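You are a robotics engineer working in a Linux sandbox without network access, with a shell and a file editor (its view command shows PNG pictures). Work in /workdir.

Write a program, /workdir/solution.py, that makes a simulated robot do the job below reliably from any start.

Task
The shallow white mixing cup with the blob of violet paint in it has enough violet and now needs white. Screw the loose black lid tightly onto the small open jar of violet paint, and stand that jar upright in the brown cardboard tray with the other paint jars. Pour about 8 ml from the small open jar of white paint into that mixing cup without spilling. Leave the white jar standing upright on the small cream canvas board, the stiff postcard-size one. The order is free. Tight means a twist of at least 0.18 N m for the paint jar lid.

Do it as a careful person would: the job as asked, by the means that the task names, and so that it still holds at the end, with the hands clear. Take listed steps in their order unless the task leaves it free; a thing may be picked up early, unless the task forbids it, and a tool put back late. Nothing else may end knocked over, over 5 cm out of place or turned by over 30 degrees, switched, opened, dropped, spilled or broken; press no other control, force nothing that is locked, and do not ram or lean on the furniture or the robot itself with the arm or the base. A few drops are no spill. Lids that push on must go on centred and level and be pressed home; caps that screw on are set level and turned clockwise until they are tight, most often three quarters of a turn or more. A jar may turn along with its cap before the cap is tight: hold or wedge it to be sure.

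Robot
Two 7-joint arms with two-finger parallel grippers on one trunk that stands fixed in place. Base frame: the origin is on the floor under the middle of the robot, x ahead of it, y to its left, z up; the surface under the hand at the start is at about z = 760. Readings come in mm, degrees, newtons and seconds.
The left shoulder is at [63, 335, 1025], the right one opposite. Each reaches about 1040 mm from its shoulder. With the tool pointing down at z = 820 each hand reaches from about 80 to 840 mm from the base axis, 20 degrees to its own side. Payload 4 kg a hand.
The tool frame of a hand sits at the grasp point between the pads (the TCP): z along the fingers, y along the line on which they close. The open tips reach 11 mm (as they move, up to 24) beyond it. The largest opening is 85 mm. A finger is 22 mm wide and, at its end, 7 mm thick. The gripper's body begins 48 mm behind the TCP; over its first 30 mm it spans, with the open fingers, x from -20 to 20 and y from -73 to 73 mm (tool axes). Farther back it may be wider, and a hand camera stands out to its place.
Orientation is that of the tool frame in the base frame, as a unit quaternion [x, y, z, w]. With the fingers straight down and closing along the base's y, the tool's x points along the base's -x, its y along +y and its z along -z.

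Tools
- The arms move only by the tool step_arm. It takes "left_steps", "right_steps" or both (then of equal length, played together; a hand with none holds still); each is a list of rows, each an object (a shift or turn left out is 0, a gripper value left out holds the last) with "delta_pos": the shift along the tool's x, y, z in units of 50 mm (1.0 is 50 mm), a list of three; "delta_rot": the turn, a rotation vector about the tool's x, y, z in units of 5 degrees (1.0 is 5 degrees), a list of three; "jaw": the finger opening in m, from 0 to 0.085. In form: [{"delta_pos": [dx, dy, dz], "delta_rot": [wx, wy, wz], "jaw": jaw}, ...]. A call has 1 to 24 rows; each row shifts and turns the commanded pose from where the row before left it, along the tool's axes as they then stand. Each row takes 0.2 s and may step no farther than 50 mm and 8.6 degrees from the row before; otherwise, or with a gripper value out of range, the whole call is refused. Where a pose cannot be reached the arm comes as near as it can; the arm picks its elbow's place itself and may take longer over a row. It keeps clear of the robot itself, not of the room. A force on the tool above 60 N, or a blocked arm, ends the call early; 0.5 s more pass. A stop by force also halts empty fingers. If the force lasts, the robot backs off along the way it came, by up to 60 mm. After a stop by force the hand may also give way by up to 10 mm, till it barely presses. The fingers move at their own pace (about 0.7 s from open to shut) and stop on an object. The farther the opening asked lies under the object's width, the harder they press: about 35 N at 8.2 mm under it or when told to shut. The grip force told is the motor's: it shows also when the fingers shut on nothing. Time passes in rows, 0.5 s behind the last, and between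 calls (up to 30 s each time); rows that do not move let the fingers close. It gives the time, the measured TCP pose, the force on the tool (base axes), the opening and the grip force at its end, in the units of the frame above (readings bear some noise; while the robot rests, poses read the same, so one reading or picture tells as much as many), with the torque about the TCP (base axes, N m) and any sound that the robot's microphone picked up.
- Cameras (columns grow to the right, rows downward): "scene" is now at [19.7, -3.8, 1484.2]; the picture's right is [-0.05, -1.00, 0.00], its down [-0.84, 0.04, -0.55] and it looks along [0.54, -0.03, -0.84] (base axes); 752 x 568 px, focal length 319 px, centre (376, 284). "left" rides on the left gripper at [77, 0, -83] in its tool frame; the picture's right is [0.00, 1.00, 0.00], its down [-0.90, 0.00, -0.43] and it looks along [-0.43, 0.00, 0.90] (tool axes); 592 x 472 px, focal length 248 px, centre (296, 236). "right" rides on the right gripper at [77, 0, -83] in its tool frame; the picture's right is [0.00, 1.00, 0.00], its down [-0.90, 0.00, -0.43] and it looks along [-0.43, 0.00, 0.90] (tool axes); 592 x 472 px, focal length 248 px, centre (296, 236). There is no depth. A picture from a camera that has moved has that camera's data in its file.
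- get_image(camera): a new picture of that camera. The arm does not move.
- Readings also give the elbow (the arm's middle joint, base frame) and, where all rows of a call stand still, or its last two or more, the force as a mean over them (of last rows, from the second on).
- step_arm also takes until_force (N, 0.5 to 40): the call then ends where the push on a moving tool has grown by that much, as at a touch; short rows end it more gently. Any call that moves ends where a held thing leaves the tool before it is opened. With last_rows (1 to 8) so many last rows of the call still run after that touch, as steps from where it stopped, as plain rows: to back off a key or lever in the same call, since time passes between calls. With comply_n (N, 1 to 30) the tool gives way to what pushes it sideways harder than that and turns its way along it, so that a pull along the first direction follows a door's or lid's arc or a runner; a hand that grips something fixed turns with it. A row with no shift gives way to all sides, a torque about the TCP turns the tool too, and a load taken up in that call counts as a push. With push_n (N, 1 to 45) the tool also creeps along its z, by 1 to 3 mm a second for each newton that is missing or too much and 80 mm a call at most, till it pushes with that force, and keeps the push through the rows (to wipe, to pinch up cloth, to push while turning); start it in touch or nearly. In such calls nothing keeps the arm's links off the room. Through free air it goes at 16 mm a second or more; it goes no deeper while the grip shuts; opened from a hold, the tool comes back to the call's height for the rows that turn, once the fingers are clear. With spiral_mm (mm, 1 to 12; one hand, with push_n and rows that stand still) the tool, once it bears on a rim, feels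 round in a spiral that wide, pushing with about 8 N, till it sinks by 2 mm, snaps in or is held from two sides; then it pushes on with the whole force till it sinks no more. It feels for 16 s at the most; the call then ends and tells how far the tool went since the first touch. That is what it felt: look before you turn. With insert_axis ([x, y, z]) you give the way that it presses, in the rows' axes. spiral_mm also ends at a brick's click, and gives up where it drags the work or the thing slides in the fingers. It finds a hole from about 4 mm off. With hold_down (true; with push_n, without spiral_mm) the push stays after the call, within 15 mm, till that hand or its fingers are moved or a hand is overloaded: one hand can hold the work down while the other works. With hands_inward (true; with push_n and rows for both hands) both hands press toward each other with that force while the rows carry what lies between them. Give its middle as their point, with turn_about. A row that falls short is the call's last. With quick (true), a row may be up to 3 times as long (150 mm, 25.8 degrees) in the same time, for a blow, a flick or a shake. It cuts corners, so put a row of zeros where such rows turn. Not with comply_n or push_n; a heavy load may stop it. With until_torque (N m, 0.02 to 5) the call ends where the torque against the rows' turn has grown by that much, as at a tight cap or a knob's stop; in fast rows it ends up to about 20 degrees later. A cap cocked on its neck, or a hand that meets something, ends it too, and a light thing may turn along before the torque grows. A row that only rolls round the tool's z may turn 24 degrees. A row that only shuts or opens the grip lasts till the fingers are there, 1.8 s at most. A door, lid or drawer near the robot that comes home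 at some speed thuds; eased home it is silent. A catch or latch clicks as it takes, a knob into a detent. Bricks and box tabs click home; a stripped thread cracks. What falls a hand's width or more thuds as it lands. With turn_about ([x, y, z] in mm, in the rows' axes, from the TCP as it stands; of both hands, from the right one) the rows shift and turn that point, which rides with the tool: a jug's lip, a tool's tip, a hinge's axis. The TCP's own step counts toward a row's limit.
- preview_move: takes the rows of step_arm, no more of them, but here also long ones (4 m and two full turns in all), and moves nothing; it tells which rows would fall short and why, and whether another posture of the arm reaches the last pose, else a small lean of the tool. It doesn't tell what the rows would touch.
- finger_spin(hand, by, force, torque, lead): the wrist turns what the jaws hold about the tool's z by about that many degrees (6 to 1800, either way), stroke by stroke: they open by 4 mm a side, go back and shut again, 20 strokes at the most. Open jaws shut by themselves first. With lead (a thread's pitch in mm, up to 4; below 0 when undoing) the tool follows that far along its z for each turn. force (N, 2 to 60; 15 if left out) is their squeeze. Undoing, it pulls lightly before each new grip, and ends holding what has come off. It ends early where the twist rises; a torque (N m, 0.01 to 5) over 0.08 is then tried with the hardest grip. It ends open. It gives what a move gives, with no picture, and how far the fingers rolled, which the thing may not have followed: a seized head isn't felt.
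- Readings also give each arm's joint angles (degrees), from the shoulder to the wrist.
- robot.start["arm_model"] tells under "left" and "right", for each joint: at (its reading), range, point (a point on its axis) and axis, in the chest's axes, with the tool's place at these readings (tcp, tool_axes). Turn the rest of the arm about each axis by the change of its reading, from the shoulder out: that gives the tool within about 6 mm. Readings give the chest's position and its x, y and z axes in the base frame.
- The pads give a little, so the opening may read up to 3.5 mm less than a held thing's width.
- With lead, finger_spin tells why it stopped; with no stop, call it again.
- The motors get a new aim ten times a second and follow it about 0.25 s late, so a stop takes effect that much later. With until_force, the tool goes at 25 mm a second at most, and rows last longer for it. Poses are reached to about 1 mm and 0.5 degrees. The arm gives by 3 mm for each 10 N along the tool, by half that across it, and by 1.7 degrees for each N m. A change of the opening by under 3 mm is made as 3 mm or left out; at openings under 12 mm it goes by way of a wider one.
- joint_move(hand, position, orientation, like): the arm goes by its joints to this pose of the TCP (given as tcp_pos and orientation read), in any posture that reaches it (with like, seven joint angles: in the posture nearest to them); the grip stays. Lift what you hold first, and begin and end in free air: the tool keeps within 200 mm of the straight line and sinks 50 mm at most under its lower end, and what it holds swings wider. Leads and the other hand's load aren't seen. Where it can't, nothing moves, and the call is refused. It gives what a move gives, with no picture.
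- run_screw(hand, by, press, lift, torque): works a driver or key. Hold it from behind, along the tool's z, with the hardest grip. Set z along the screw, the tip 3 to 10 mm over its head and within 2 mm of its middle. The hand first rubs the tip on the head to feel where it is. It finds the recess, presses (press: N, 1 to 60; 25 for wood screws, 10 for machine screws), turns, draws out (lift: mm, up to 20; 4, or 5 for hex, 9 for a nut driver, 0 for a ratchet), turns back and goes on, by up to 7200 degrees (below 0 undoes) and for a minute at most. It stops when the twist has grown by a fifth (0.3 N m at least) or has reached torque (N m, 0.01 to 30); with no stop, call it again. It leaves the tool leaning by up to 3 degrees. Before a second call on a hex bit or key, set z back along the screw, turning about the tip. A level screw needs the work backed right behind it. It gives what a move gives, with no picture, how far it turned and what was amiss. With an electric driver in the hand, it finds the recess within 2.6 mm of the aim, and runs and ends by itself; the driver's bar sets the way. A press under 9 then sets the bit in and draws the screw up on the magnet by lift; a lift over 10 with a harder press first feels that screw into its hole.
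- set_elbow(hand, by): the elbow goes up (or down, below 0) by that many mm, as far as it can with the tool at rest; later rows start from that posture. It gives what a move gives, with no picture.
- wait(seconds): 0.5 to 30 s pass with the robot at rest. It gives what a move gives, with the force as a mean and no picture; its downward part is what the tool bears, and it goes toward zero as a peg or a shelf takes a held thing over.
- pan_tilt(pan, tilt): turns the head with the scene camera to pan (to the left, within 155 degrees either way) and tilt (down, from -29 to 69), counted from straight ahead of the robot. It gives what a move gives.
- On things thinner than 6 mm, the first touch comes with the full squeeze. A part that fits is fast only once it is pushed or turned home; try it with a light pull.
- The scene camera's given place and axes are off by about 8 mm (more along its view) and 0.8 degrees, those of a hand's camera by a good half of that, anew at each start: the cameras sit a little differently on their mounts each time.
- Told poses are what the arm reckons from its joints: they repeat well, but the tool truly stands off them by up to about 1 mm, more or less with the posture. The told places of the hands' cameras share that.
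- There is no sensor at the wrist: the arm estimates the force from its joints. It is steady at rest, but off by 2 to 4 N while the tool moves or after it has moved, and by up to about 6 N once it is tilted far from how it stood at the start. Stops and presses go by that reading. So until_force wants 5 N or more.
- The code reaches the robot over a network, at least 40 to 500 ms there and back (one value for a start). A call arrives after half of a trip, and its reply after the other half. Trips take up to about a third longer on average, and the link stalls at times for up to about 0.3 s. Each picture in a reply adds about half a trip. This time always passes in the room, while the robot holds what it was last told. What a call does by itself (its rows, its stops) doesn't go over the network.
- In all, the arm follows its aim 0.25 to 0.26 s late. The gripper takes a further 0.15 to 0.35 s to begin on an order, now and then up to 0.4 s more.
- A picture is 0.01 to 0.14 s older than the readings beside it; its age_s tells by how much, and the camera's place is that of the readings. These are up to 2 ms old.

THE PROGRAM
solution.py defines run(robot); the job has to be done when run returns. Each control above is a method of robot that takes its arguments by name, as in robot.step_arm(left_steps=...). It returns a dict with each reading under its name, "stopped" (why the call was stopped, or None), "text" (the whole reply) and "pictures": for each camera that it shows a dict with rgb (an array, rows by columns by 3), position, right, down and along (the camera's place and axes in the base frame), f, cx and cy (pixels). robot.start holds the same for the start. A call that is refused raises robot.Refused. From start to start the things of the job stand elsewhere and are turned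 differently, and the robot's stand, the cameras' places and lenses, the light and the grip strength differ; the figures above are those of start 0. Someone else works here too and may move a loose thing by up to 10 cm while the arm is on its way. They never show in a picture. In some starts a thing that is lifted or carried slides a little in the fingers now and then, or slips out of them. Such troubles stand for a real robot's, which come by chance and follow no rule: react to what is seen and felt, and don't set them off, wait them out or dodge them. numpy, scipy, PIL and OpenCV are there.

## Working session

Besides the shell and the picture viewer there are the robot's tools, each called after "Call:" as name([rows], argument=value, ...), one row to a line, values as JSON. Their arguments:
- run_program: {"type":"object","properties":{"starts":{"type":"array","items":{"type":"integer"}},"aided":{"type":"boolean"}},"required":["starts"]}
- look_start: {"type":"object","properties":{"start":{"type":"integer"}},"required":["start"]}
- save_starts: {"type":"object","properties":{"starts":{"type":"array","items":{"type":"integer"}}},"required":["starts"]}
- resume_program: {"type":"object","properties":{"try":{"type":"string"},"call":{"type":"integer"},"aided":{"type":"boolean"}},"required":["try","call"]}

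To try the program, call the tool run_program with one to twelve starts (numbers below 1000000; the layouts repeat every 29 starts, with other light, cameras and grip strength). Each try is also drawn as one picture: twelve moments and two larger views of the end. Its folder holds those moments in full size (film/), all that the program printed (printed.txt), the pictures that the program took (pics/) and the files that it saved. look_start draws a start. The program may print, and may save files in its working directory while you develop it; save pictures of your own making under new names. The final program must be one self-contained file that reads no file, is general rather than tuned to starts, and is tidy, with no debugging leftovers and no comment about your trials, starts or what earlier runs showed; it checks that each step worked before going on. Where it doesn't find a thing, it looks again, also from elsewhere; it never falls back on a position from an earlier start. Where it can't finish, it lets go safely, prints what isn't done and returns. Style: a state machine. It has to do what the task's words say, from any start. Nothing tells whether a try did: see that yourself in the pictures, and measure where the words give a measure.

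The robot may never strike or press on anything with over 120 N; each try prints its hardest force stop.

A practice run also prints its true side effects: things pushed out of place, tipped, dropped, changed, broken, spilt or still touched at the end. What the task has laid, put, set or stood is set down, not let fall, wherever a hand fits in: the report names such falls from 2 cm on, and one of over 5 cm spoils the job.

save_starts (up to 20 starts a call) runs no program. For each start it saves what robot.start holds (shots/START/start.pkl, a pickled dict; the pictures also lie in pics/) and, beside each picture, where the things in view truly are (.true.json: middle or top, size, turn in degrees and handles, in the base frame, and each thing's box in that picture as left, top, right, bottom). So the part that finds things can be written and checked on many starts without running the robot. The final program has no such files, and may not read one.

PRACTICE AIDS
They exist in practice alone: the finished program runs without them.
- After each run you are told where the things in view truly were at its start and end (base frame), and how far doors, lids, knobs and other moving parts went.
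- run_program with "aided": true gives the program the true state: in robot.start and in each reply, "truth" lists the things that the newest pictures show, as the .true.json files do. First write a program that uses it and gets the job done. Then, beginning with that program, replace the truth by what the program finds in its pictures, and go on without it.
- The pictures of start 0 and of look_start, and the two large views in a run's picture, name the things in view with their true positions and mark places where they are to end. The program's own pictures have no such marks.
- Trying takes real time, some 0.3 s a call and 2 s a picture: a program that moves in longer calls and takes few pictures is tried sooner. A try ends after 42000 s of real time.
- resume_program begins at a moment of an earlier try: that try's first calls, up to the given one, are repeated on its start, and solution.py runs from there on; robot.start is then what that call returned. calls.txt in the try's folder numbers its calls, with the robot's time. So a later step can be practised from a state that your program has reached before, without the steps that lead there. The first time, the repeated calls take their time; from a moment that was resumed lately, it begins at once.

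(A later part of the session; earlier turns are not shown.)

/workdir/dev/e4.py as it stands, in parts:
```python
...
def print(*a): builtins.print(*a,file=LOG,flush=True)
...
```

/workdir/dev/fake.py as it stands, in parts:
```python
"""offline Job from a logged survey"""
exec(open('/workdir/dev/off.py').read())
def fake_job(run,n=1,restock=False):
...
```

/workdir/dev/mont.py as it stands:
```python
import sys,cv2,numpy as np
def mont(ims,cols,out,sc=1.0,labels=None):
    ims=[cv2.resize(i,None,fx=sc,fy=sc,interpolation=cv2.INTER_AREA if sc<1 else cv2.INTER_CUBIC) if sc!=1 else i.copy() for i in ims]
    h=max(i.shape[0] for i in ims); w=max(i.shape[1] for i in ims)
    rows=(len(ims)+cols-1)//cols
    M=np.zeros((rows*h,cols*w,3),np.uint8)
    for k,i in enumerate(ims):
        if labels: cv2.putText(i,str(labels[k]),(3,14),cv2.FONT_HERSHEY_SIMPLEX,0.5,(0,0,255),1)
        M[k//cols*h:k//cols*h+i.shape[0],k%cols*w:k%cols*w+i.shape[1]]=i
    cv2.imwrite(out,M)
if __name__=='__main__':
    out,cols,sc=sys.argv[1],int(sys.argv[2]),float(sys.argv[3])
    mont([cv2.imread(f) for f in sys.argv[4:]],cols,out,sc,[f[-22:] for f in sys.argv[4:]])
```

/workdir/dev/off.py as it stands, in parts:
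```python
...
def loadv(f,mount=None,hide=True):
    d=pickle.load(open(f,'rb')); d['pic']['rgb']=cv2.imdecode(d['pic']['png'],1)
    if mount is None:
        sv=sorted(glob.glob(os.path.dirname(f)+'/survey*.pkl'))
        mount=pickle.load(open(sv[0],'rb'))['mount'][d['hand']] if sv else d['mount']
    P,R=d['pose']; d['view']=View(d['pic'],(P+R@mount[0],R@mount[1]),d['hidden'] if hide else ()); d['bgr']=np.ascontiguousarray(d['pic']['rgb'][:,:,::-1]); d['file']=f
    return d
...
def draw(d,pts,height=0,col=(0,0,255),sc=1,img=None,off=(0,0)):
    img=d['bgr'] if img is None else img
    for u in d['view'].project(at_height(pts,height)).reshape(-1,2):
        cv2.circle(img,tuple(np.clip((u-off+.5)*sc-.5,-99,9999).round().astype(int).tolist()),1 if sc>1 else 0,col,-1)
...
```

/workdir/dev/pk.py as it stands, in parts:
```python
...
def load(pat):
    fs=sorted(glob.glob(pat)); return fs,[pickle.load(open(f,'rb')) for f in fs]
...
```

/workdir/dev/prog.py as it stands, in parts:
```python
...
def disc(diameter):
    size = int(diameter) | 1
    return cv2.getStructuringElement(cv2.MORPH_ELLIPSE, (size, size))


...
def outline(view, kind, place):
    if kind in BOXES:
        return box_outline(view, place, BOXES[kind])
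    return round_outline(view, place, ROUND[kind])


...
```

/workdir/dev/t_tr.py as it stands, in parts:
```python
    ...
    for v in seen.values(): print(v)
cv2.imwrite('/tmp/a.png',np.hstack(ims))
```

```bash
cd /workdir && c(){ sed -E 's/ q \[[^]]*\]//; s/ Tz [-0-9.]+ [-0-9.]+//' | cut -c1-220; }; echo 0; grep -n -m1 SETBACK runs/011_start0/log.txt; n=$(grep -n -m1 SETBACK runs/011_start0/log.txt | cut -d: -f1); sed -n "$((n-14)),$((n+10))p" runs/011_start0/log.txt | c; echo 9;  n=$(grep -n -m1 SETBACK runs/011_start9/log.txt | cut -d: -f1); sed -n "$((n-14)),$((n+10))p" runs/011_start9/log.txt | c
```

```text
0
52:SETBACK the violet jar did not come to stand where it should
  pic 7 right
  find violet 135.0 [641.8, -133.9] ERR [-2.2, 1.1] 0.0s
   . 90.4 step_ r 8  [641.6, -134.1, 46.2, -44.8, 44.9] w 50.4 0.0 F [-1.1, -0.8, 2.1]
  pic 8 right
  find violet 135.0 [643.4, -134.1] ERR [-0.6, 0.9] 0.0s
   . 91.6 step_ r 2  [643.7, -134.0, 46.4, -45.4, 45.2] w 50.4 0.1 F [-0.1, -0.8, 0.9]
   . 94.2 step_ r 10 {'until_force': 9.0} [644.1, -133.8, -1.0, -45.0, 45.0] w 50.4 0.1 F [-0.2, -0.8, 1.2]
   . 95.2 step_ r 2  [643.3, -134.1, -0.2, -45.0, 45.0] w 50.4 0.1 F [0.5, -0.4, 0.6]
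   . 96.7 step_ r 2  [643.2, -134.0, -0.1, -45.0, 45.0] w 31.1 34.7 F [0.3, -0.5, 1.1]
   . 97.7 step_ r 2  [643.2, -133.9, 15.4, -44.8, 45.0] w 31.1 34.3 F [0.2, -0.5, -0.3]
   . 99.3 step_ r 5  [539.3, -100.1, 15.0, -45.0, 45.1] w 31.1 34.8 F [0.5, -0.4, 0.1]
   . 100.3 step_ r 2  [540.9, -100.1, 14.9, -44.9, 45.0] w 31.1 33.8 F [0.3, -0.5, 0.2]
   . 101.1 step_ r 1 {'until_force': 8.0} [540.6, -100.2, 14.9, -45.5, 45.3] w 31.1 34.4 F [-0.7, -1.9, 5.6]
   . 102.5 step_ r 16 {'until_force': 6.0} [540.7, -100.3, 14.8, -45.4, 45.4] w 31.1 35.2 F [-0.5, -0.4, 0.7] stopped in row 4 (right hand): the force on the tool changed by as much as was asked; the commanded pose now l
SETBACK the violet jar did not come to stand where it should
STATE recover 102.5 real 115
   . 103.5 step_ l 2  [380.0, 500.1, 270.2, -45.0, 0.0] w 85.0 0.0 F [1.3, 0.6, 0.8]
  plan 45.0 violet cost 0.19 [530.0, -90.0, 0.0, -45.0, 45.0] [15.2]  0.0s
   . 104.6 step_ r 1  [539.7, -98.6, 15.2, -45.1, 44.7] w 31.1 34.5 F [0.5, -0.1, 1.0]
   . 105.4 step_ r 1  [529.6, -90.6, 15.3, -45.1, 45.1] w 31.1 35.2 F [-0.1, -0.8, 1.4]
   . 106.4 step_ r 2  [530.2, -90.3, 15.2, -45.2, 45.1] w 31.1 34.6 F [0.2, -0.8, 0.4]
   . 107.2 step_ r 1 {'until_force': 8.0} [530.1, -90.2, 15.1, -45.2, 45.3] w 31.1 35.0 F [-1.7, -1.4, 6.4]
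   . 108.4 step_ r 16 {'until_force': 6.0} [529.9, -90.2, 15.2, -45.2, 45.1] w 31.1 34.8 F [-0.6, -0.8, 1.4] stopped in row 3 (right hand): the force on the tool changed by as much as was asked; the commanded pose now li
SETBACK the violet jar did not come to stand where it should
STATE recover 108.4 real 124
9
  pic 16 left
  find capped 135.0 [501.4, -117.7] ERR [0.4, 2.3] 0.0s
   . 429.4 step_ l 2  [501.3, -117.5, 47.6, -75.0, 58.1] w 44.5 0.1 F [0.8, -0.8, 0.1]
   . 432.3 step_ l 10 {'until_force': 9.0} [500.8, -118.0, 0.1, -75.0, 58.0] w 43.9 0.1 F [3.0, -2.4, 1.0]
   . 433.6 step_ l 2  [501.6, -117.4, 0.3, -74.9, 57.8] w 44.5 0.0 F [2.6, -1.0, 0.9]
   . 435.3 step_ l 2  [501.5, -117.3, -0.0, -75.0, 57.7] w 29.2 26.2 F [2.6, -0.8, 1.0]
STATE stow_capped 435.3 real 594
   . 437.7 step_ l 7  [501.2, -117.7, 76.0, -74.9, 57.7] w 29.2 25.7 F [0.1, -0.9, -0.6]
   . 442.9 step_ l 21  [952.2, 67.4, 75.1, -44.7, 58.0] w 29.2 25.6 F [1.3, 0.4, 0.2]
  pic 17 left ('violet', [954.0, 66.0, 854.0], -3.0, 0)
  find tray 135.0 [933.1, 56.1, 158.5] ERR [4.1, 1.1] 0.8s
   . 445.5 step_ l 2  [958.0, 65.9, 74.2, -45.3, 58.1] w 29.2 25.8 F [-0.6, -0.4, 1.4]
   . 449.7 step_ l 16 {'until_force': 8.0} [958.2, 65.9, 14.0, -45.3, 58.1] w 29.2 25.8 F [-1.1, -2.6, 2.3]
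   . 453.4 step_ l 14 {'until_force': 6.0} [958.9, 66.0, 2.0, -44.8, 58.1] w 29.2 26.3 F [0.2, -1.5, 7.5]
SETBACK the capped violet jar did not come to stand where it should
STATE recover 453.4 real 624
   . 455.5 step_ l 2  [958.6, 66.0, 2.0, -44.7, 58.1] w 43.9 0.0 F [0.7, -2.4, 1.4]
   . 457.0 step_ l 3  [957.7, 65.9, 35.4, -44.8, 58.1] w 43.9 0.1 F [0.5, -1.3, -0.9]
   . 458.8 step_ l 4  [934.8, 90.0, 142.4, -44.7, 57.8] w 43.9 0.2 F [0.5, -0.6, 1.1]
   . 460.1 step_ r 2  [379.9, -499.9, 270.0, -16.6, 0.1] w 49.6 0.0 F [0.4, 0.4, 1.0]
STATE survey 460.1 real 631
   . 461.9 step_ l 2  [934.9, 90.0, 142.5, -44.7, 57.8] w 85.3 0.1 F [0.4, -0.7, 0.8]
   . 463.7 step_ r 2  [379.8, -500.0, 270.0, -16.6, 0.1] w 85.3 0.1 F [0.4, 0.4, 1.1]
  plan 0.0 None cost 1.46 [417.0, 160.0, 257.0, 160.0, 0.0] [257.0] [77.0, 25.0, 75.0, 98.0, 155.0, -77.0, 23.0] 0.0s
   . 477.9 joint l 0  [417.0, 159.6, 257.6, 160.1, 0.1] w 85.3 0.0 F [0.4, 0.2, -1.0]
```

```bash
cd /workdir && ls runs/011_start9 | head -8; grep -n -B1 -A2 '453\.' runs/011_start9/calls.txt | cut -c1-400; grep -A2 ' 449.7 ' runs/011_start9/log.txt | cut -c1-400; ls runs/011_start0/film
```

```text
calls.txt
film
film.png
log.txt
pics
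printed.txt
solution.py
survey1.pkl
202-202 449.7 s step_arm
203:203 453.4 s step_arm
204-204 455.5 s step_arm
205-205 457.0 s step_arm
   . 449.7 step_ l 16 {'until_force': 8.0} [958.2, 65.9, 14.0, -45.3, 58.1] w 29.2 25.8 F [-1.1, -2.6, 2.3] Tz 0.02 -0.16 q [16, 83, 47, 33, -110, 51, 84]
   . 453.4 step_ l 14 {'until_force': 6.0} [958.9, 66.0, 2.0, -44.8, 58.1] w 29.2 26.3 F [0.2, -1.5, 7.5] Tz -0.1 -0.16 q [16, 84, 46, 33, -110, 50, 86]
SETBACK the capped violet jar did not come to stand where it should
00_0s.png
01_21s.png
02_48s.png
03_69s.png
04_92s.png
05_102s.png
06_121s.png
07_135s.png
08_152s.png
09_169s.png
10_199s.png
11_220s.png
```

View /workdir/runs/011_start0/film.png

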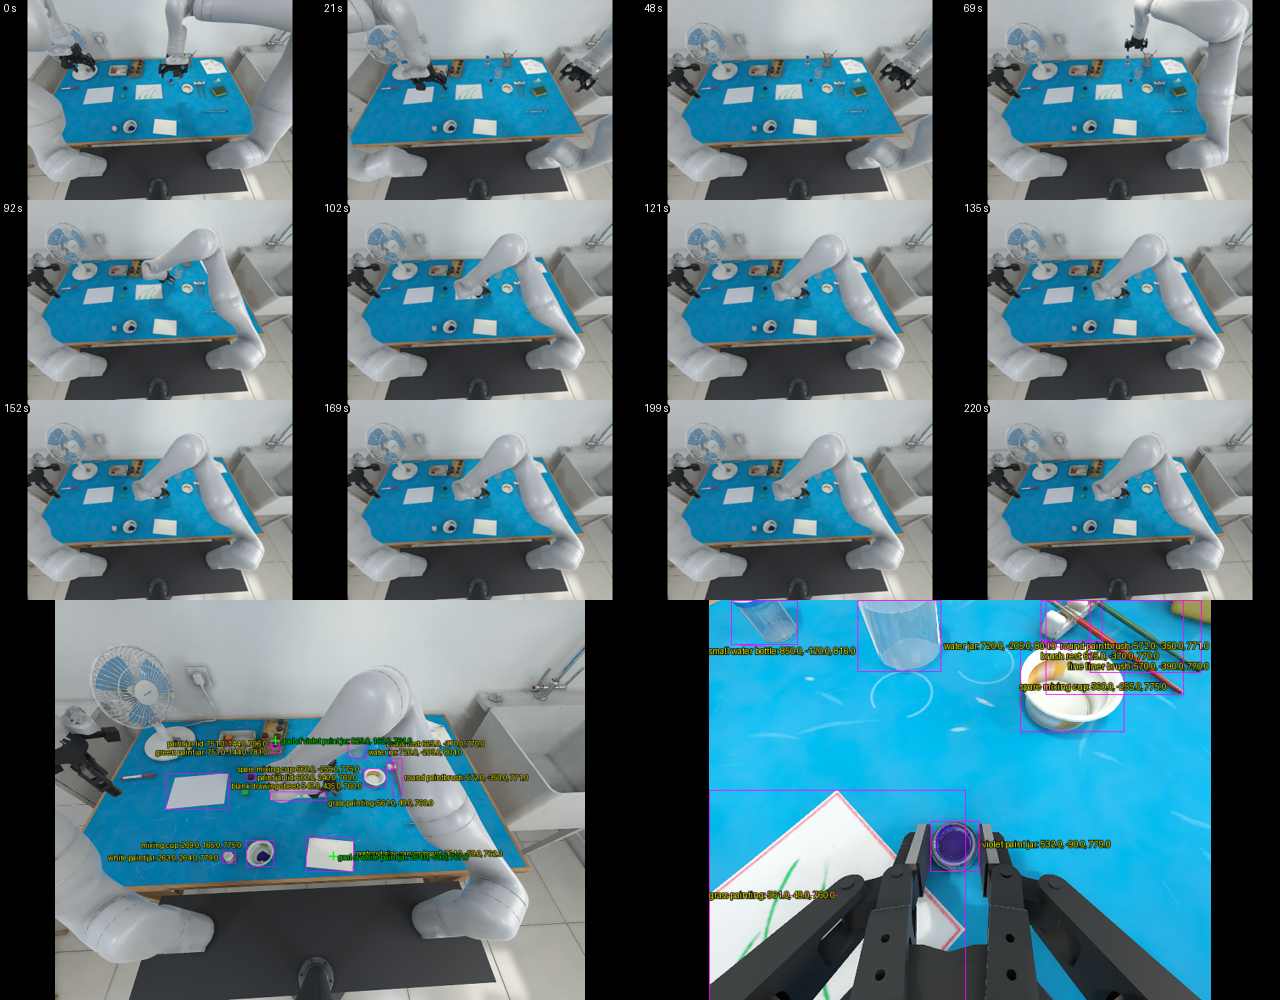

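```bash
cd /workdir && c(){ sed -E 's/ q \[[^]]*\]//; s/ Tz [-0-9.]+ [-0-9.]+//' | cut -c1-200; }; s(){ n=$(grep -n SETBACK runs/$1/log.txt | sed -n ${2}p | cut -d: -f1); echo "== $1"; sed -n "$((n-$3)),$((n+$4))p" runs/$1/log.txt | c; }; s 011_start2 1 8 0; grep -E 'find' runs/011_start2/log.txt | tail -7; s 011_start13 1 6 0; s 011_start13 2 8 0; s 011_start22 1 3 0;  s 011_start25 3 4 0; s 011_start25 4 4 0; ls runs/011_start2/*.pkl | tail -7
```

```text
== 011_start2
   . 98.8 step_ l 9  [600.8, 188.9, 18.3, 119.9, 0.1] w 45.1 0.0 F [1.5, 0.6, -1.3]
  pic 10 left
  find lid 135.0 [600.6, 189.2] ERR [0.6, -0.8] 0.0s
   . 100.2 step_ l 2  [600.9, 189.0, 18.4, 119.9, -0.1] w 45.1 0.2 F [1.5, 0.6, -1.3]
   . 101.7 step_ l 4 {'until_force': 9.0} [600.6, 189.4, -0.2, 120.4, -0.1] w 45.1 0.0 F [1.4, 2.7, 0.2]
   . 102.7 step_ l 2  [600.7, 189.4, 0.2, 119.9, 0.3] w 45.1 0.0 F [1.8, 2.6, -0.5]
   . 104.4 step_ l 2  [600.5, 189.4, 0.1, 119.9, 0.4] w 29.2 37.1 F [1.7, 2.6, -0.4]
   . 107.6 step_ l 13  [599.7, 190.4, 146.3, 119.9, -0.1] w 0.0 30.1 F [-0.5, 0.3, -2.2] heard: thud stopped in row 13 (left hand): the held thing left the tool; the commanded pose is now the measured
SETBACK the lid slipped out of the left hand
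  find lid 135.0 [600.6, 189.2] ERR [0.6, -0.8] 0.0s
  find tray 0.0 [844.5, -39.3, 173.6] ERR [-2.5, -2.3] 2.2s
  find cup 0.0 [352.4, -42.6] ERR [1.4, -0.6] 0.9s
  find board 0.0 [259.4, -172.0, 161.5] ERR [-3.6, 2.0] 4.6s
  find violet 0.0 [452.4, 169.0] ERR [0.4, -1.0] 0.2s
  find white 0.0 [219.8, 226.5] ERR [-2.2, -0.5] 2.0s
  find lid 0.0 None ERR [617.0, 143.0, 765.0] 0.3s
== 011_start13
   . 282.0 step_ r 2  [495.9, 92.1, 0.1, 89.6, 58.0] w 29.3 26.6 F [-0.9, -2.3, -2.1]
STATE stow_capped 282.0 real 505
   . 284.0 step_ r 7  [495.8, 92.6, 75.3, 89.5, 57.8] w 29.3 26.6 F [0.6, -2.3, -3.7]
   . 287.9 step_ r 16  [854.2, 40.5, 76.2, 45.1, 58.4] w 29.3 26.7 F [-1.2, -1.9, -3.1]
  pic 14 right ('violet', [855.0, 42.0, 856.0], 101.0, 1)
  find tray 135.0 None ERR [819.0, 33.0, 769.0] 0.9s
SETBACK the tray is not where it was
== 011_start13
   . 427.9 step_ l 2  [838.9, 43.9, 74.7, -60.2, 57.7] w 29.3 26.7 F [1.2, -0.9, 0.8]
   . 431.8 step_ l 16 {'until_force': 8.0} [839.3, 43.6, 14.7, -59.8, 58.2] w 29.3 26.8 F [-1.3, -0.9, 1.8]
   . 435.4 step_ l 14 {'until_force': 6.0} [840.2, 43.2, 1.2, -59.9, 58.3] w 29.3 26.6 F [-0.8, -0.4, 2.7] stopped in row 14 (left hand): the force on the tool changed by as much as was asked; the com
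   . 437.2 step_ l 2  [838.8, 43.4, 1.1, -59.9, 57.8] w 44.5 0.1 F [0.4, -0.7, 1.0]
   . 438.5 step_ l 3  [839.1, 43.3, 41.8, -59.8, 57.8] w 44.5 0.0 F [0.1, -1.2, 1.4]
   . 439.7 step_ l 3  [821.4, 73.7, 142.8, -59.8, 57.8] w 44.5 0.0 F [0.5, -1.0, 1.2]
  pic 24 left
  find capped 15.0 None ERR [841.0, 42.0, 781.0] 0.0s
SETBACK the capped violet jar is not where it was
== 011_start22
   . 91.6 step_ r 2  [643.4, 68.4, 0.7, 75.1, 66.3] w 31.4 29.1 F [-3.1, -0.6, 1.0]
STATE take_lid 91.6 real 104
  plan 0.0 lid NONE 0.0s
SETBACK there is no clear way to handle the lid
== 011_start25
   . 1251.3 step_ r 1  [353.8, 0.7, 55.2, 135.1, 61.6] w 30.4 34.3 F [-0.6, 1.2, 0.2]
   . 1253.4 step_ r 6  [394.3, -134.8, 56.0, 104.7, 62.1] w 30.4 34.9 F [0.3, 1.8, 0.8]
  pic 57 right ('white ', [395.0, -137.0, 835.0], 59.0, 0)
  find board 135.0 None ERR [393.0, -134.0, 762.0] 1.3s
SETBACK the canvas board is not where it was
== 011_start25
   . 1380.1 step_ l 5  [412.6, -12.6, 54.6, 240.4, 61.6] w 31.3 34.7 F [-0.9, 0.2, -1.2]
   . 1382.2 step_ l 6  [393.5, -135.0, 55.5, 239.7, 62.0] w 31.3 34.3 F [-0.5, 1.0, 0.0]
  pic 66 left ('white ', [394.0, -135.0, 834.0], 59.0, 1)
  find board 135.0 None ERR [393.0, -134.0, 762.0] 1.2s
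SETBACK the canvas board is not where it was
runs/011_start2/v010_take_lid.pkl
runs/011_start2/v011_survey.pkl
runs/011_start2/v012_survey.pkl
runs/011_start2/v013_survey.pkl
runs/011_start2/v014_survey.pkl
runs/011_start2/v015_survey.pkl
runs/011_start2/v016_survey.pkl
```

View /workdir/runs/011_start2/film.png

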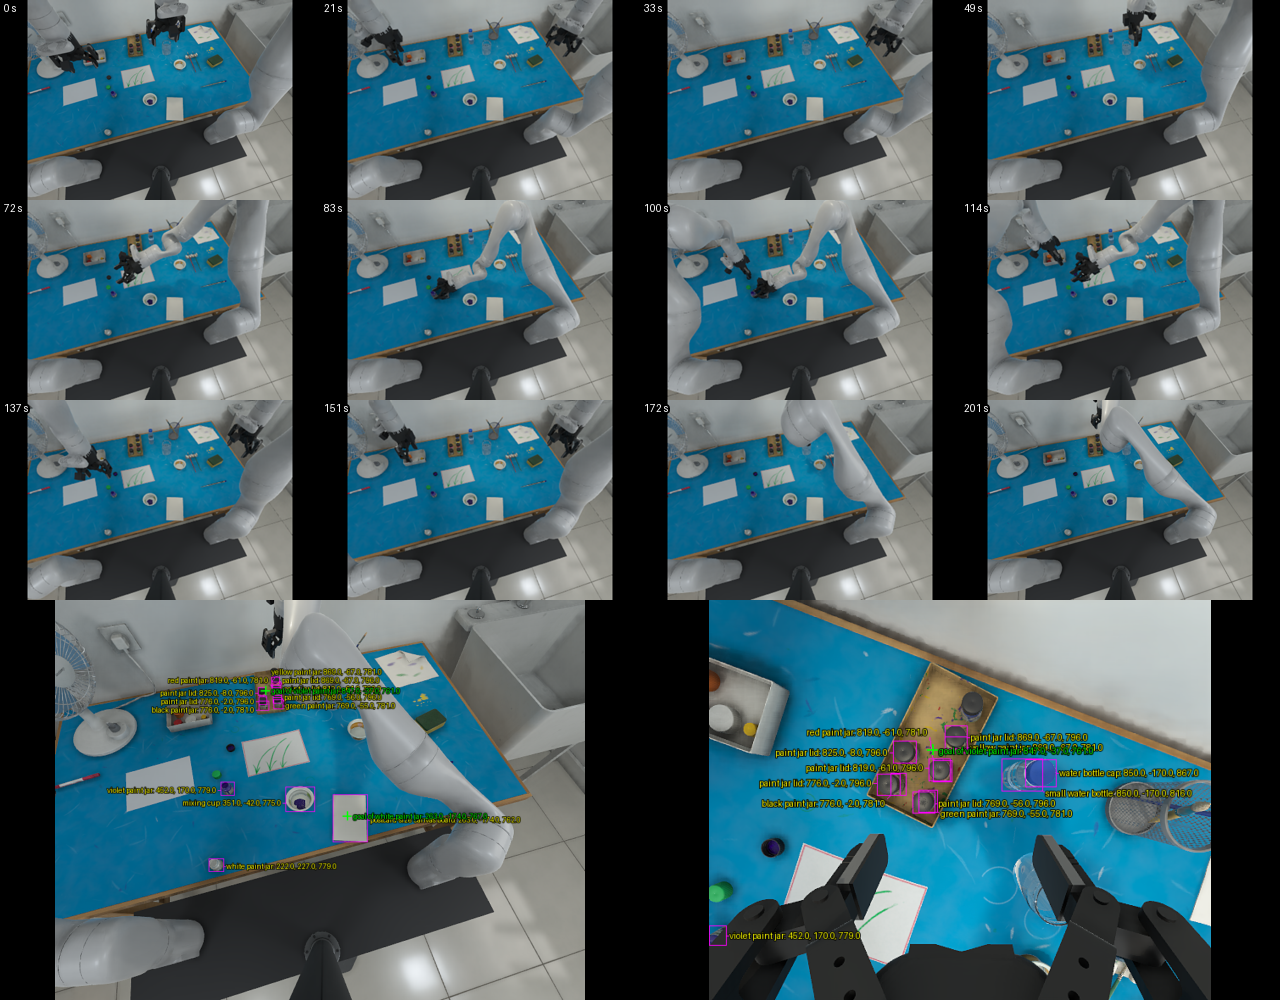

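```bash
cd /workdir && grep -l "left the tool" runs/*/log.txt runs/*/printed.txt 2>/dev/null; grep -h -B2 "left the tool" runs/00*/log.txt runs/00*/printed.txt 2>/dev/null | cut -c1-170 | head -12; cat > dev/show.py <<'E'
exec(open('/workdir/dev/off.py').read())
ims=[]
for f in sys.argv[1:]:
    g=sorted(glob.glob('/workdir/runs/'+f.split(':')[0]+'/v%03d_*.pkl'%int(f.split(':')[1])))[0]; d=loadv(g); im=d['bgr'].copy()
    seen=d['view'].mask['seen']>0; im[cv2.morphologyEx(seen.astype(np.uint8),cv2.MORPH_GRADIENT,disc(3))>0]=(0,255,255)
    for k,p in d['known'].items(): draw(d,outline(d['view'],k,p)[0],0,(0,0,255),1.001,im)
    cv2.putText(im,f+' '+d['state'],(5,15),0,.5,(0,255,0),1); ims.append(im)
n=3 if len(ims)>4 else 2
while len(ims)%n: ims.append(ims[0]*0)
cv2.imwrite('/tmp/a.png',np.vstack([np.hstack(ims[i:i+n]) for i in range(0,len(ims),n)]))
E
python3 dev/show.py 011_start13:14 011_start13:24 011_start25:57 011_start9:17
```

```text
runs/007_start2/log.txt
runs/009_start18/log.txt
runs/011_start2/log.txt
runs/006_start2/printed.txt
# step9 p [ 4.  -5.3 61.4] az 85.1 w 0.0 27.0 Fz 4.6 Tz 0.05 0.04 [([455.0, 170.0, 779.0], 96.0, 0), ([448.0, 125.0, 765.0], -157.0, 180)] []
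# step10 p [ 4.2 -5.  61.4] az 79.0 w 0.0 27.3 Fz 4.6 Tz 0.01 0.05 [([455.0, 170.0, 779.0], 96.0, 0), ([448.0, 125.0, 765.0], -157.0, 180)] []
# step11 p [ 3.8 -5.4 61.5] az 73.2 w 0.0 27.2 Fz 1.1 Tz -0.04 0.03 [([455.0, 170.0, 779.0], 96.0, 0), ([448.0, 125.0, 765.0], -157.0, 180)] ['stopped in row 3 (left hand
--
   . 289.7 step_ l 2  [521.2, 101.1, 35.0, 122.0, 0.4] w 38.5 1.1 F [-4.3, 1.6, -0.3] Tz -0.06 0.17 q [29, 42, 4, 89, -3, 49, -146]
   . 291.1 step_ l 2  [518.9, 98.5, 35.2, 121.8, 0.5] w 28.1 24.9 F [-5.8, -0.3, 1.0] Tz 0.06 -0.26 q [29, 42, 3, 89, -3, 49, -146]
   . 295.5 step_ l 16 {'until_torque': 0.6} [529.9, 106.9, 37.5, 58.4, 1.8] w 0.0 17.5 F [-1.5, -1.0, -1.4] Tz -0.11 -0.09 q [19, 42, -12, 90, 14, 48, -96] stopped in row
--
  back z 59.6 az 125.0 w 40.4 1.3 F [-3.9, 3.3, 4.2] T [-0.05, 0.04, -0.21] RT [0.04, 0.17, 0.18] t 69.0 None ["left joints allow a turn about the tool's z of: [360.0, -9
  shut z 61.4 az 125.3 w 0.0 26.2 F [-1.4, -0.3, 6.5] T [0.03, 0.14, 0.08] RT [0.01, 0.0, -0.24] t 70.5 None ["left joints allow a turn about the tool's z of: [360.0, -90
stroke2 z 61.5 az 120.0 w 0.0 27.4 F [-0.2, 1.7, -0.3] T [-0.23, -0.1, 0.0] RT [-0.17, -0.04, -0.25] t 71.7 stopped in row 3 (left hand): the held thing left the tool; th
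--
```

View /tmp/a.png

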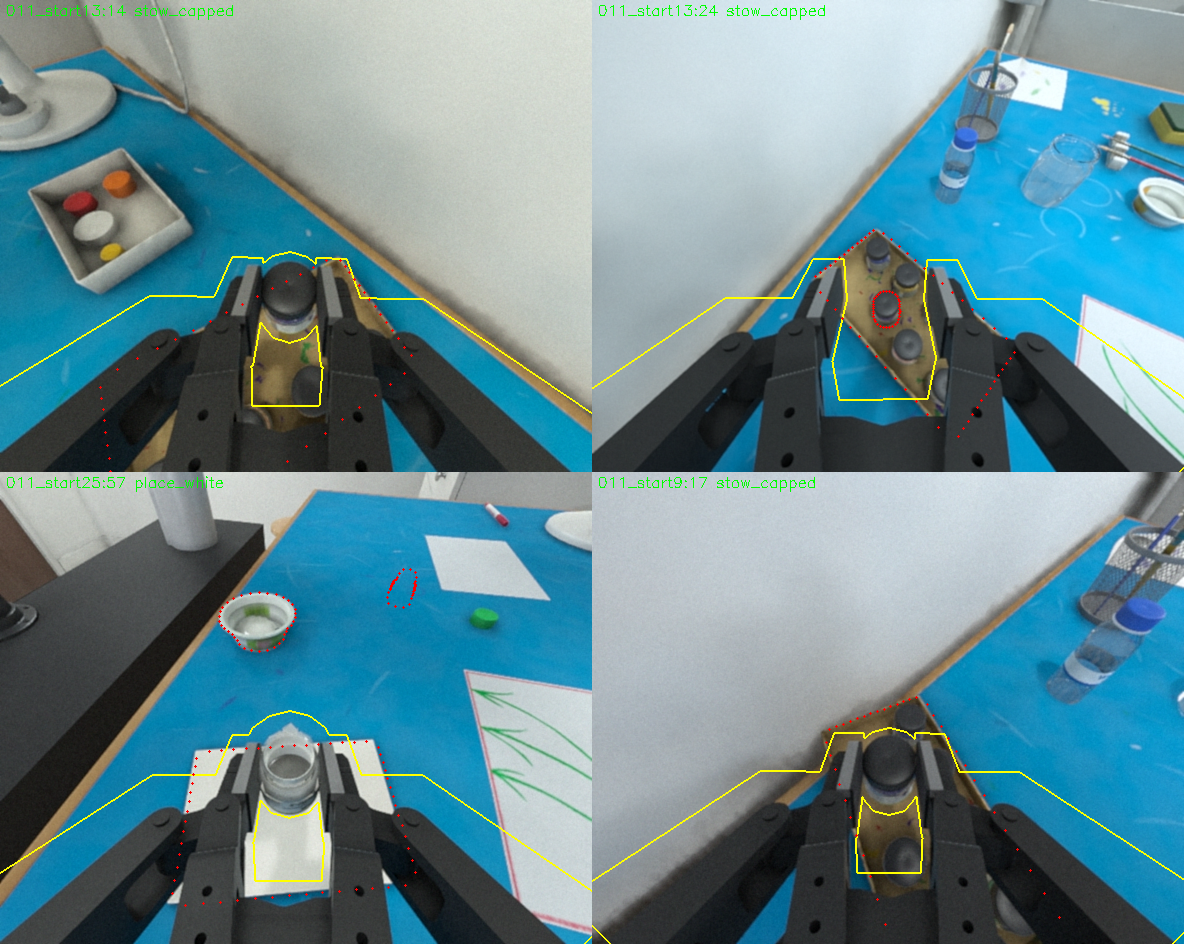

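```bash
cd /workdir && python3 - <<'E'
import pickle,glob,json,numpy as np
for f in sorted(glob.glob('runs/011_start9/v*.pkl')):
    d=pickle.load(open(f,'rb')); b=[t['centre'] for t in d['truth'] if 'board' in t['name']]
    if b: print(f[-22:],d['time'],b)
out=[]
for s in range(29):
    L=set()
    for f in glob.glob(f'shots/{s}/**/*.true.json',recursive=True):
        j=json.load(open(f)); j=j if isinstance(j,list) else [v for v in j.values() if isinstance(v,list)][0]
        for t in j:
            c=t.get('centre') or t.get('middle')
            if t['name']=='paint jar lid' and c[2]<770: L.add(tuple(c[:2]))
            if t['name']=='grass painting': L.add((round(c[0]+39,-1),round(c[1]+191,-1)))
    out.append((s,sorted(L)))
print(out)
E
grep -E 'STATE|lid_in|mouth|SETB|find lid|find violet' runs/011_start25/log.txt | cut -c1-120 | head -50; grep -A14 -m1 mouth_of runs/011_start25/log.txt | sed -E 's/ q \[[^]]*\]//; s/ Tz [-0-9.]+ [-0-9.]+//' | cut -c1-130
```

```text
start9/v001_survey.pkl 6.5 [[422.0, -231.0, 762.0]]
start9/v002_survey.pkl 21.6 [[422.0, -231.0, 762.0]]
start9/v003_survey.pkl 27.2 [[422.0, -231.0, 762.0]]
start9/v004_survey.pkl 49.9 [[422.0, -231.0, 762.0]]
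start9/v005_survey.pkl 64.6 [[422.0, -231.0, 762.0]]
start9/v006_survey.pkl 70.3 [[422.0, -231.0, 762.0]]
rt9/v007_shift_jar.pkl 89.2 [[422.0, -231.0, 762.0]]
rt9/v008_shift_jar.pkl 92.3 [[422.0, -231.0, 762.0]]
art9/v009_hold_jar.pkl 125.8 [[422.0, -231.0, 762.0]]
art9/v010_hold_jar.pkl 130.2 [[422.0, -231.0, 762.0]]
art9/v011_take_lid.pkl 150.3 [[422.0, -231.0, 762.0]]
art9/v012_take_lid.pkl 153.5 [[422.0, -231.0, 762.0]]
art9/v013_seat_lid.pkl 173.3 [[422.0, -231.0, 762.0]]
9/v014_take_capped.pkl 407.7 [[378.0, -277.0, 762.0]]
9/v015_take_capped.pkl 423.4 [[378.0, -277.0, 762.0]]
9/v016_take_capped.pkl 427.6 [[378.0, -277.0, 762.0]]
9/v017_stow_capped.pkl 442.9 [[378.0, -277.0, 762.0]]
start9/v018_survey.pkl 477.9 [[378.0, -277.0, 762.0]]
start9/v019_survey.pkl 484.9 [[378.0, -277.0, 762.0]]
start9/v020_survey.pkl 500.5 [[378.0, -277.0, 762.0]]
start9/v021_survey.pkl 521.8 [[378.0, -277.0, 762.0]]
start9/v022_survey.pkl 536.0 [[378.0, -277.0, 762.0]]
start9/v023_survey.pkl 542.3 [[378.0, -277.0, 762.0]]
[(0, [(600.0, 240.0)]), (1, [(650.0, 190.0)]), (2, [(600.0, 190.0)]), (3, [(650.0, 240.0)]), (4, [(650.0, 140.0)]), (5, [(600.0, 190.0)]), (6, [(600.0, 140.0)]), (7, [(600.0, 190.0)]), (8, [(600.0, 140.0)]), (9, [(650.0, 190.0)]), (10, [(650.0, 240.0)]), (11, [(650.0, 190.0)]), (12, [(600.0, 190.0)]), (13, [(600.0, 190.0)]), (14, [(600.0, 190.0)]), (15, [(600.0, 190.0)]), (16, [(600.0, 140.0)]), (17, [(600.0, 240.0)]), (18, [(650.0, 140.0)]), (19, [(600.0, 190.0)]), (20, [(600.0, 190.0)]), (21, [(600.0, 140.0)]), (22, [(750.0, 140.0)]), (23, [(650.0, 190.0)]), (24, [(650.0, 190.0)]), (25, [(650.0, 140.0)]), (26, [(600.0, 240.0)]), (27, [(600.0, 190.0)]), (28, [(650.0, 240.0)])]
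STATE survey 0.0 real 0
  find violet 0.0 [800.4, -172.7] ERR [-0.6, 1.3] 0.4s
  find lid 0.0 [650.4, 140.5] ERR [0.4, 0.5] 1.1s
STATE hold_jar 58.5 real 64
STATE shift_jar 58.5 real 64
  find violet 135.0 [800.8, -172.4] ERR [-0.2, 1.6] 0.0s
  find violet 135.0 [801.4, -172.3] ERR [0.4, 1.7] 0.0s
STATE hold_jar 104.0 real 117
  find violet 135.0 [598.0, 80.9] ERR [-2.0, 0.9] 0.0s
  find violet 135.0 [598.4, 80.8] ERR [-1.6, 0.8] 0.0s
STATE take_lid 119.4 real 137
  find lid 135.0 [650.7, 140.6] ERR [0.7, 0.6] 0.0s
  find lid 135.0 [651.5, 140.6] ERR [1.5, 0.6] 0.0s
STATE seat_lid 143.5 real 177
  lid_in_hand [598.6, 81.1]
  mouth_of_jar [601.2, 82.7]
SETBACK the lid does not go over the jar's neck
STATE recover 380.6 real 549
STATE survey 406.7 real 593
  find violet 0.0 [600.4, 83.9] ERR [1.4, 1.9] 0.2s
  find lid 0.0 [650.7, 70.0] ERR [0.7, 0.0] 0.4s
STATE hold_jar 485.2 real 686
  find violet 135.0 [597.8, 83.2] ERR [-1.2, 1.2] 0.0s
  find violet 135.0 [597.9, 83.3] ERR [-1.1, 1.3] 0.0s
STATE take_lid 518.9 real 725
  find lid 135.0 [651.7, 70.6] ERR [1.7, 0.6] 0.0s
  find lid 135.0 [652.3, 70.3] ERR [2.3, 0.3] 0.0s
STATE seat_lid 544.5 real 778
  lid_in_hand [597.5, 82.8]
  mouth_of_jar [600.7, 84.6]
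SETBACK the lid does not go over the jar's neck
STATE recover 774.6 real 1132
STATE survey 801.2 real 1175
  find violet 0.0 [600.7, 86.2] ERR [1.7, 2.2] 0.2s
  find lid 0.0 [652.5, 67.3] ERR [1.5, -1.7] 0.6s
STATE hold_jar 894.2 real 1279
  find violet 135.0 [597.2, 85.2] ERR [-1.8, 1.2] 0.0s
  find violet 135.0 [597.7, 84.8] ERR [-1.3, 0.8] 0.0s
STATE take_lid 926.2 real 1313
  find lid 135.0 [652.7, 70.5] ERR [1.7, 1.5] 0.0s
  find lid 135.0 [652.7, 69.6] ERR [1.7, 0.6] 0.0s
STATE seat_lid 954.1 real 1369
  lid_in_hand [598.3, 84.3]
  mouth_of_jar [600.6, 85.9]
STATE screw_lid 982.8 real 1416
STATE take_capped 1104.7 real 1619
STATE stow_capped 1145.0 real 1661
STATE take_white 1165.0 real 1689
STATE pour 1194.0 real 1714
STATE place_white 1249.4 real 2015
  mouth_of_jar [601.2, 82.7]
   . 151.0 step_ l 4  [600.4, 82.3, 41.5, 42.8, -0.3] w 29.2 34.9 F [0.1, -1.8, -0.5]
   . 152.3 step_ l 2  [601.9, 82.5, 41.3, 43.3, 0.1] w 29.2 34.5 F [-0.1, -2.5, -1.0]
   . 153.6 step_ l 2  [600.9, 82.9, 40.9, 42.8, -0.3] w 29.2 34.8 F [0.2, -2.5, -0.9]
   . 154.9 step_ l 2  [601.4, 83.1, 41.3, 43.3, 0.4] w 29.2 34.9 F [0.1, -2.2, -1.2]
   . 157.0 step_ l 9 {'until_force': 5.0} [601.5, 83.1, 37.9, 42.8, 0.4] w 29.2 34.8 F [0.2, -2.5, -0.7] stopped in row 6 (left ha
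   . 158.1 step_ l 1  [601.1, 82.5, 41.5, 42.8, 0.0] w 29.2 34.8 F [0.0, -2.8, -2.2]
   . 159.4 step_ l 2  [600.8, 82.5, 39.9, 43.1, -0.0] w 29.2 34.7 F [-0.1, -2.8, -0.5]
   . 160.7 step_ l 2  [600.6, 81.9, 41.5, 43.1, -0.1] w 29.2 34.8 F [0.0, -2.8, -0.4]
   . 162.0 step_ l 2  [601.1, 82.0, 41.1, 43.1, 0.4] w 29.2 34.7 F [0.1, -3.1, -0.9]
   . 163.3 step_ l 2  [600.4, 81.9, 40.9, 42.6, -0.4] w 29.2 34.6 F [-0.1, -2.3, -1.3]
   . 165.3 step_ l 8 {'until_force': 5.0} [600.3, 82.5, 37.6, 43.1, -0.4] w 29.2 35.1 F [-0.2, -2.6, -1.0] stopped in row 6 (left 
   . 166.4 step_ l 1  [600.2, 83.0, 40.5, 43.1, 0.0] w 29.2 34.4 F [-1.1, -2.9, -2.1]
   . 167.7 step_ l 2  [601.7, 81.4, 42.1, 43.1, -0.1] w 29.2 34.1 F [-1.4, -3.3, -1.4]
   . 169.0 step_ l 2  [600.9, 82.2, 39.6, 43.1, -0.1] w 29.2 34.5 F [-1.2, -2.6, -0.5]
```

```bash
cd /workdir && cat > dev/pokes.py <<'E'
import re,sys,ast,numpy as np
for run in sys.argv[1:]:
    aim=None; out=[]
    for l in open(run+'/log.txt'):
        if l.startswith('STATE') or l.startswith('SETB'):
            if aim is not None: print(run[5:],'hold',hold.round(1),'mouth-hold',(aim-hold).round(1),'az',az,len(out),'OK' if 'screw' in l else 'FAIL',*(out if len(out)<14 or len(sys.argv)==2 else out[-3:]))
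            aim=None; out=[]
        m=re.match(r'   \. [\d.]+ step_ (\w) \d+ (\{.*?\})? ?(\[.*?\])',l)
        if m and m[1]=='r': hold=np.array(ast.literal_eval(m[3])[:2])
        if 'mouth_of' in l: aim=np.array(ast.literal_eval(l[l.index('['):]))
        if m and aim is not None and m[2]: s=ast.literal_eval(m[3]); az=s[3]; out.append('%.1f,%.1f:%.0f'%(s[0]-aim[0],s[1]-aim[1],s[2]))
E
python3 dev/pokes.py runs/011_start25; python3 dev/pokes.py runs/011_start9 runs/011_start13 runs/009* runs/008*; cat dev/t_seat.py | head -40
```

```text
011_start25 hold [598.   81.2] mouth-hold [3.2 1.5] az 43.1 30 FAIL 0.3,0.4:38 -0.9,-0.2:38 -0.1,-1.3:38 1.0,-0.2:38 -0.3,1.7:38 -0.2,0.9:38 1.0,0.7:38 -1.6,0.7:38 -0.6,-1.4:38 1.5,-1.0:38 0.3,-1.0:38 -1.6,-1.5:38 1.0,1.4:38 -1.4,-0.4:38 2.0,0.1:38 0.8,-2.5:38 -1.1,2.3:38 0.5,0.1:38 -2.2,-0.5:37 -1.5,1.5:38 -0.3,-2.6:38 0.8,-2.2:38 2.5,1.4:38 0.7,1.7:38 0.0,-0.5:38 -2.6,0.2:38 -0.5,2.5:38 1.8,-1.4:38 -1.5,-2.3:38 0.5,2.2:38
011_start25 hold [597.5  83. ] mouth-hold [3.2 1.6] az 42.6 30 FAIL 0.6,-0.1:37 -0.7,-0.2:37 -1.0,1.3:38 0.4,1.0:37 -0.4,-1.3:37 1.1,-1.4:37 1.9,0.2:38 -1.7,-0.2:38 -0.5,0.0:37 2.0,1.1:37 0.3,1.8:37 -2.1,-1.3:36 -1.5,0.8:37 0.6,-0.2:37 0.5,-2.5:37 2.0,-0.7:37 1.7,0.7:37 0.3,-1.2:37 -1.5,-1.1:37 -0.4,-2.5:37 -0.9,0.8:37 1.7,1.8:37 -0.3,1.9:37 -1.5,2.0:37 -2.6,0.8:37 -1.3,-2.6:37 1.1,2.6:37 1.7,-2.0:37 1.0,0.4:37 1.3,-0.8:37
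011_start25 hold [597.7  84.6] mouth-hold [2.9 1.3] az 43.0 4 OK 0.0,-0.7:38 -0.2,0.2:38 0.9,0.5:38 -2.4,-0.5:32
011_start9 hold [ 499.5 -119.5] mouth-hold [1.4 0.9] az 13.2 11 OK -0.2,-1.0:38 -0.5,-0.1:38 0.7,0.0:38 0.4,0.4:38 0.0,1.2:38 -1.4,0.9:38 1.7,-1.0:38 -1.8,-0.2:38 1.7,0.8:38 -1.6,-1.4:38 0.5,-1.2:33
011_start13 hold [497.  93.] mouth-hold [-1.5  1.1] az 118.2 1 OK 0.7,-0.7:35
009_start0 hold [538.2 -99.3] mouth-hold [4.2 1.1] az 16.9 5 OK 0.0,-0.3:38 0.2,1.6:38 -0.3,0.1:38 1.1,0.5:37 -0.9,-0.6:32
009_start18 hold [522.9  96.5] mouth-hold [-0.8  2.9] az 121.8 6 OK -0.1,0.2:40 0.6,-0.9:40 -0.7,-0.8:40 1.7,0.0:40 0.7,0.9:40 -0.5,1.5:35
009_start9 hold [ 498.2 -120.3] mouth-hold [1.2 0.3] az 17.0 10 OK 0.3,-0.6:38 -0.5,0.3:38 1.0,0.3:38 -0.9,-0.6:38 0.5,0.8:38 0.2,-2.0:38 2.0,-1.3:38 -1.5,0.8:38 -0.1,1.3:38 1.0,-1.7:32
exec(open('dev/off.py').read())
ims=[]
for r in sys.argv[1:]:
  for f in sorted(glob.glob(r+'/v*_seat_lid.pkl'))[:1]:
    d=loadv(f,hide=False); v=d['view']; P,R=d['pose']; g=Grip(*d['grip']); foot=P+R@g.foot
    l=lid_in_hand(v,foot,R); m=mouth_of_jar(v,d['stance'][:2]); print(r,'foot',foot.round(1),'lid',l.round(1),'mouth',m.round(1),'true',true_of(d,'violet'),[t['centre'] for t in d['truth'] if t['name']==N['lid'] and t['centre'][2]>830])
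    c=v.project(at_height(m,38)); off=np.round(c).astype(int)-(60,45); sc=5
    im=cv2.resize(d['bgr'][off[1]:off[1]+160,off[0]:off[0]+120],None,fx=sc,fy=sc,interpolation=cv2.INTER_CUBIC)
    im=(255*(im/255)**0.6).astype(np.uint8)
    draw(d,arc(v,m,10.5,38,np.arange(0,360,10.))[0],0,(0,0,255),sc,im,off)
    draw(d,arc(v,l,14.5,foot[2]-TABLE,azimuth_of(R[:,0])+np.linspace(-62,62,25))[0],0,(0,255,0),sc,im,off)
    ims.append(im)
cv2.imwrite('/tmp/a.png',np.hstack(ims))
```

```bash
cd /workdir && grep -l spiral runs/*/solution.py; grep -h -i -E "spiral|felt round|sank" runs/*/log.txt runs/*/printed.txt | cut -c1-420 | head -12; grep -h -n spiral runs/00[67]_start2/solution.py | cut -c1-200; python3 dev/t_seat.py runs/011_start25 runs/011_start9 runs/011_start13
```

```text
runs/007_start13/solution.py
runs/007_start18/solution.py
runs/007_start2/solution.py
# spiral p [ 1.8  1.5 59.9] az 117.7 w 28.9 27.2 Fz 8.0 Tz 0.11 -0.05 [([498.0, 97.0, 779.0], 155.0, 0), ([498.0, 97.0, 798.0], -54.0, 0)] ['the left tool went since the first touch: [0.5, 2.3, 0.0]']
# spiral p [-2.1  1.8 60.9] az 116.9 w 28.9 24.5 Fz -0.9 Tz 0.02 0.04 [([521.0, 102.0, 779.0], 97.0, 0), ([521.0, 102.0, 798.0], -56.0, 0)] ['the left tool went since the first touch: [-4.0, -0.2, -5.4]', 'stopped in row 2 (left hand): it sank and bears again, or is held from two sides; the commanded pose is now the measured one']
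# spiral p [ 7.3 -2.2 65.8] az 117.0 w 29.2 36.8 Fz 7.6 Tz -0.12 -0.02 [([453.0, 170.0, 779.0], 97.0, 0), ([460.0, 168.0, 803.0], -58.0, 0)] ['the left tool went since the first touch: [5.0, -2.7, 0.1]']
266:    r=b.call('step_arm',left_steps=[{}]*2,push_n=8,spiral_mm=5); rep(b,'spiral',r,1)
runs/011_start25 foot [600.4  82.2 855.9] lid [598.6  81.1] mouth [601.2  82.6] true [599.  82.] [[597.0, 80.0, 861.0]]
runs/011_start9 foot [ 499.3 -116.6  856.6] lid [ 499.7 -116.1] mouth [ 500.9 -118.6] true [ 502. -120.] [[501.0, -118.0, 862.0]]
runs/011_start13 foot [495.7  92.7 856.1] lid [495.4  93.2] mouth [495.5  94.1] true [497.  95.] [[496.0, 96.0, 864.0]]
```

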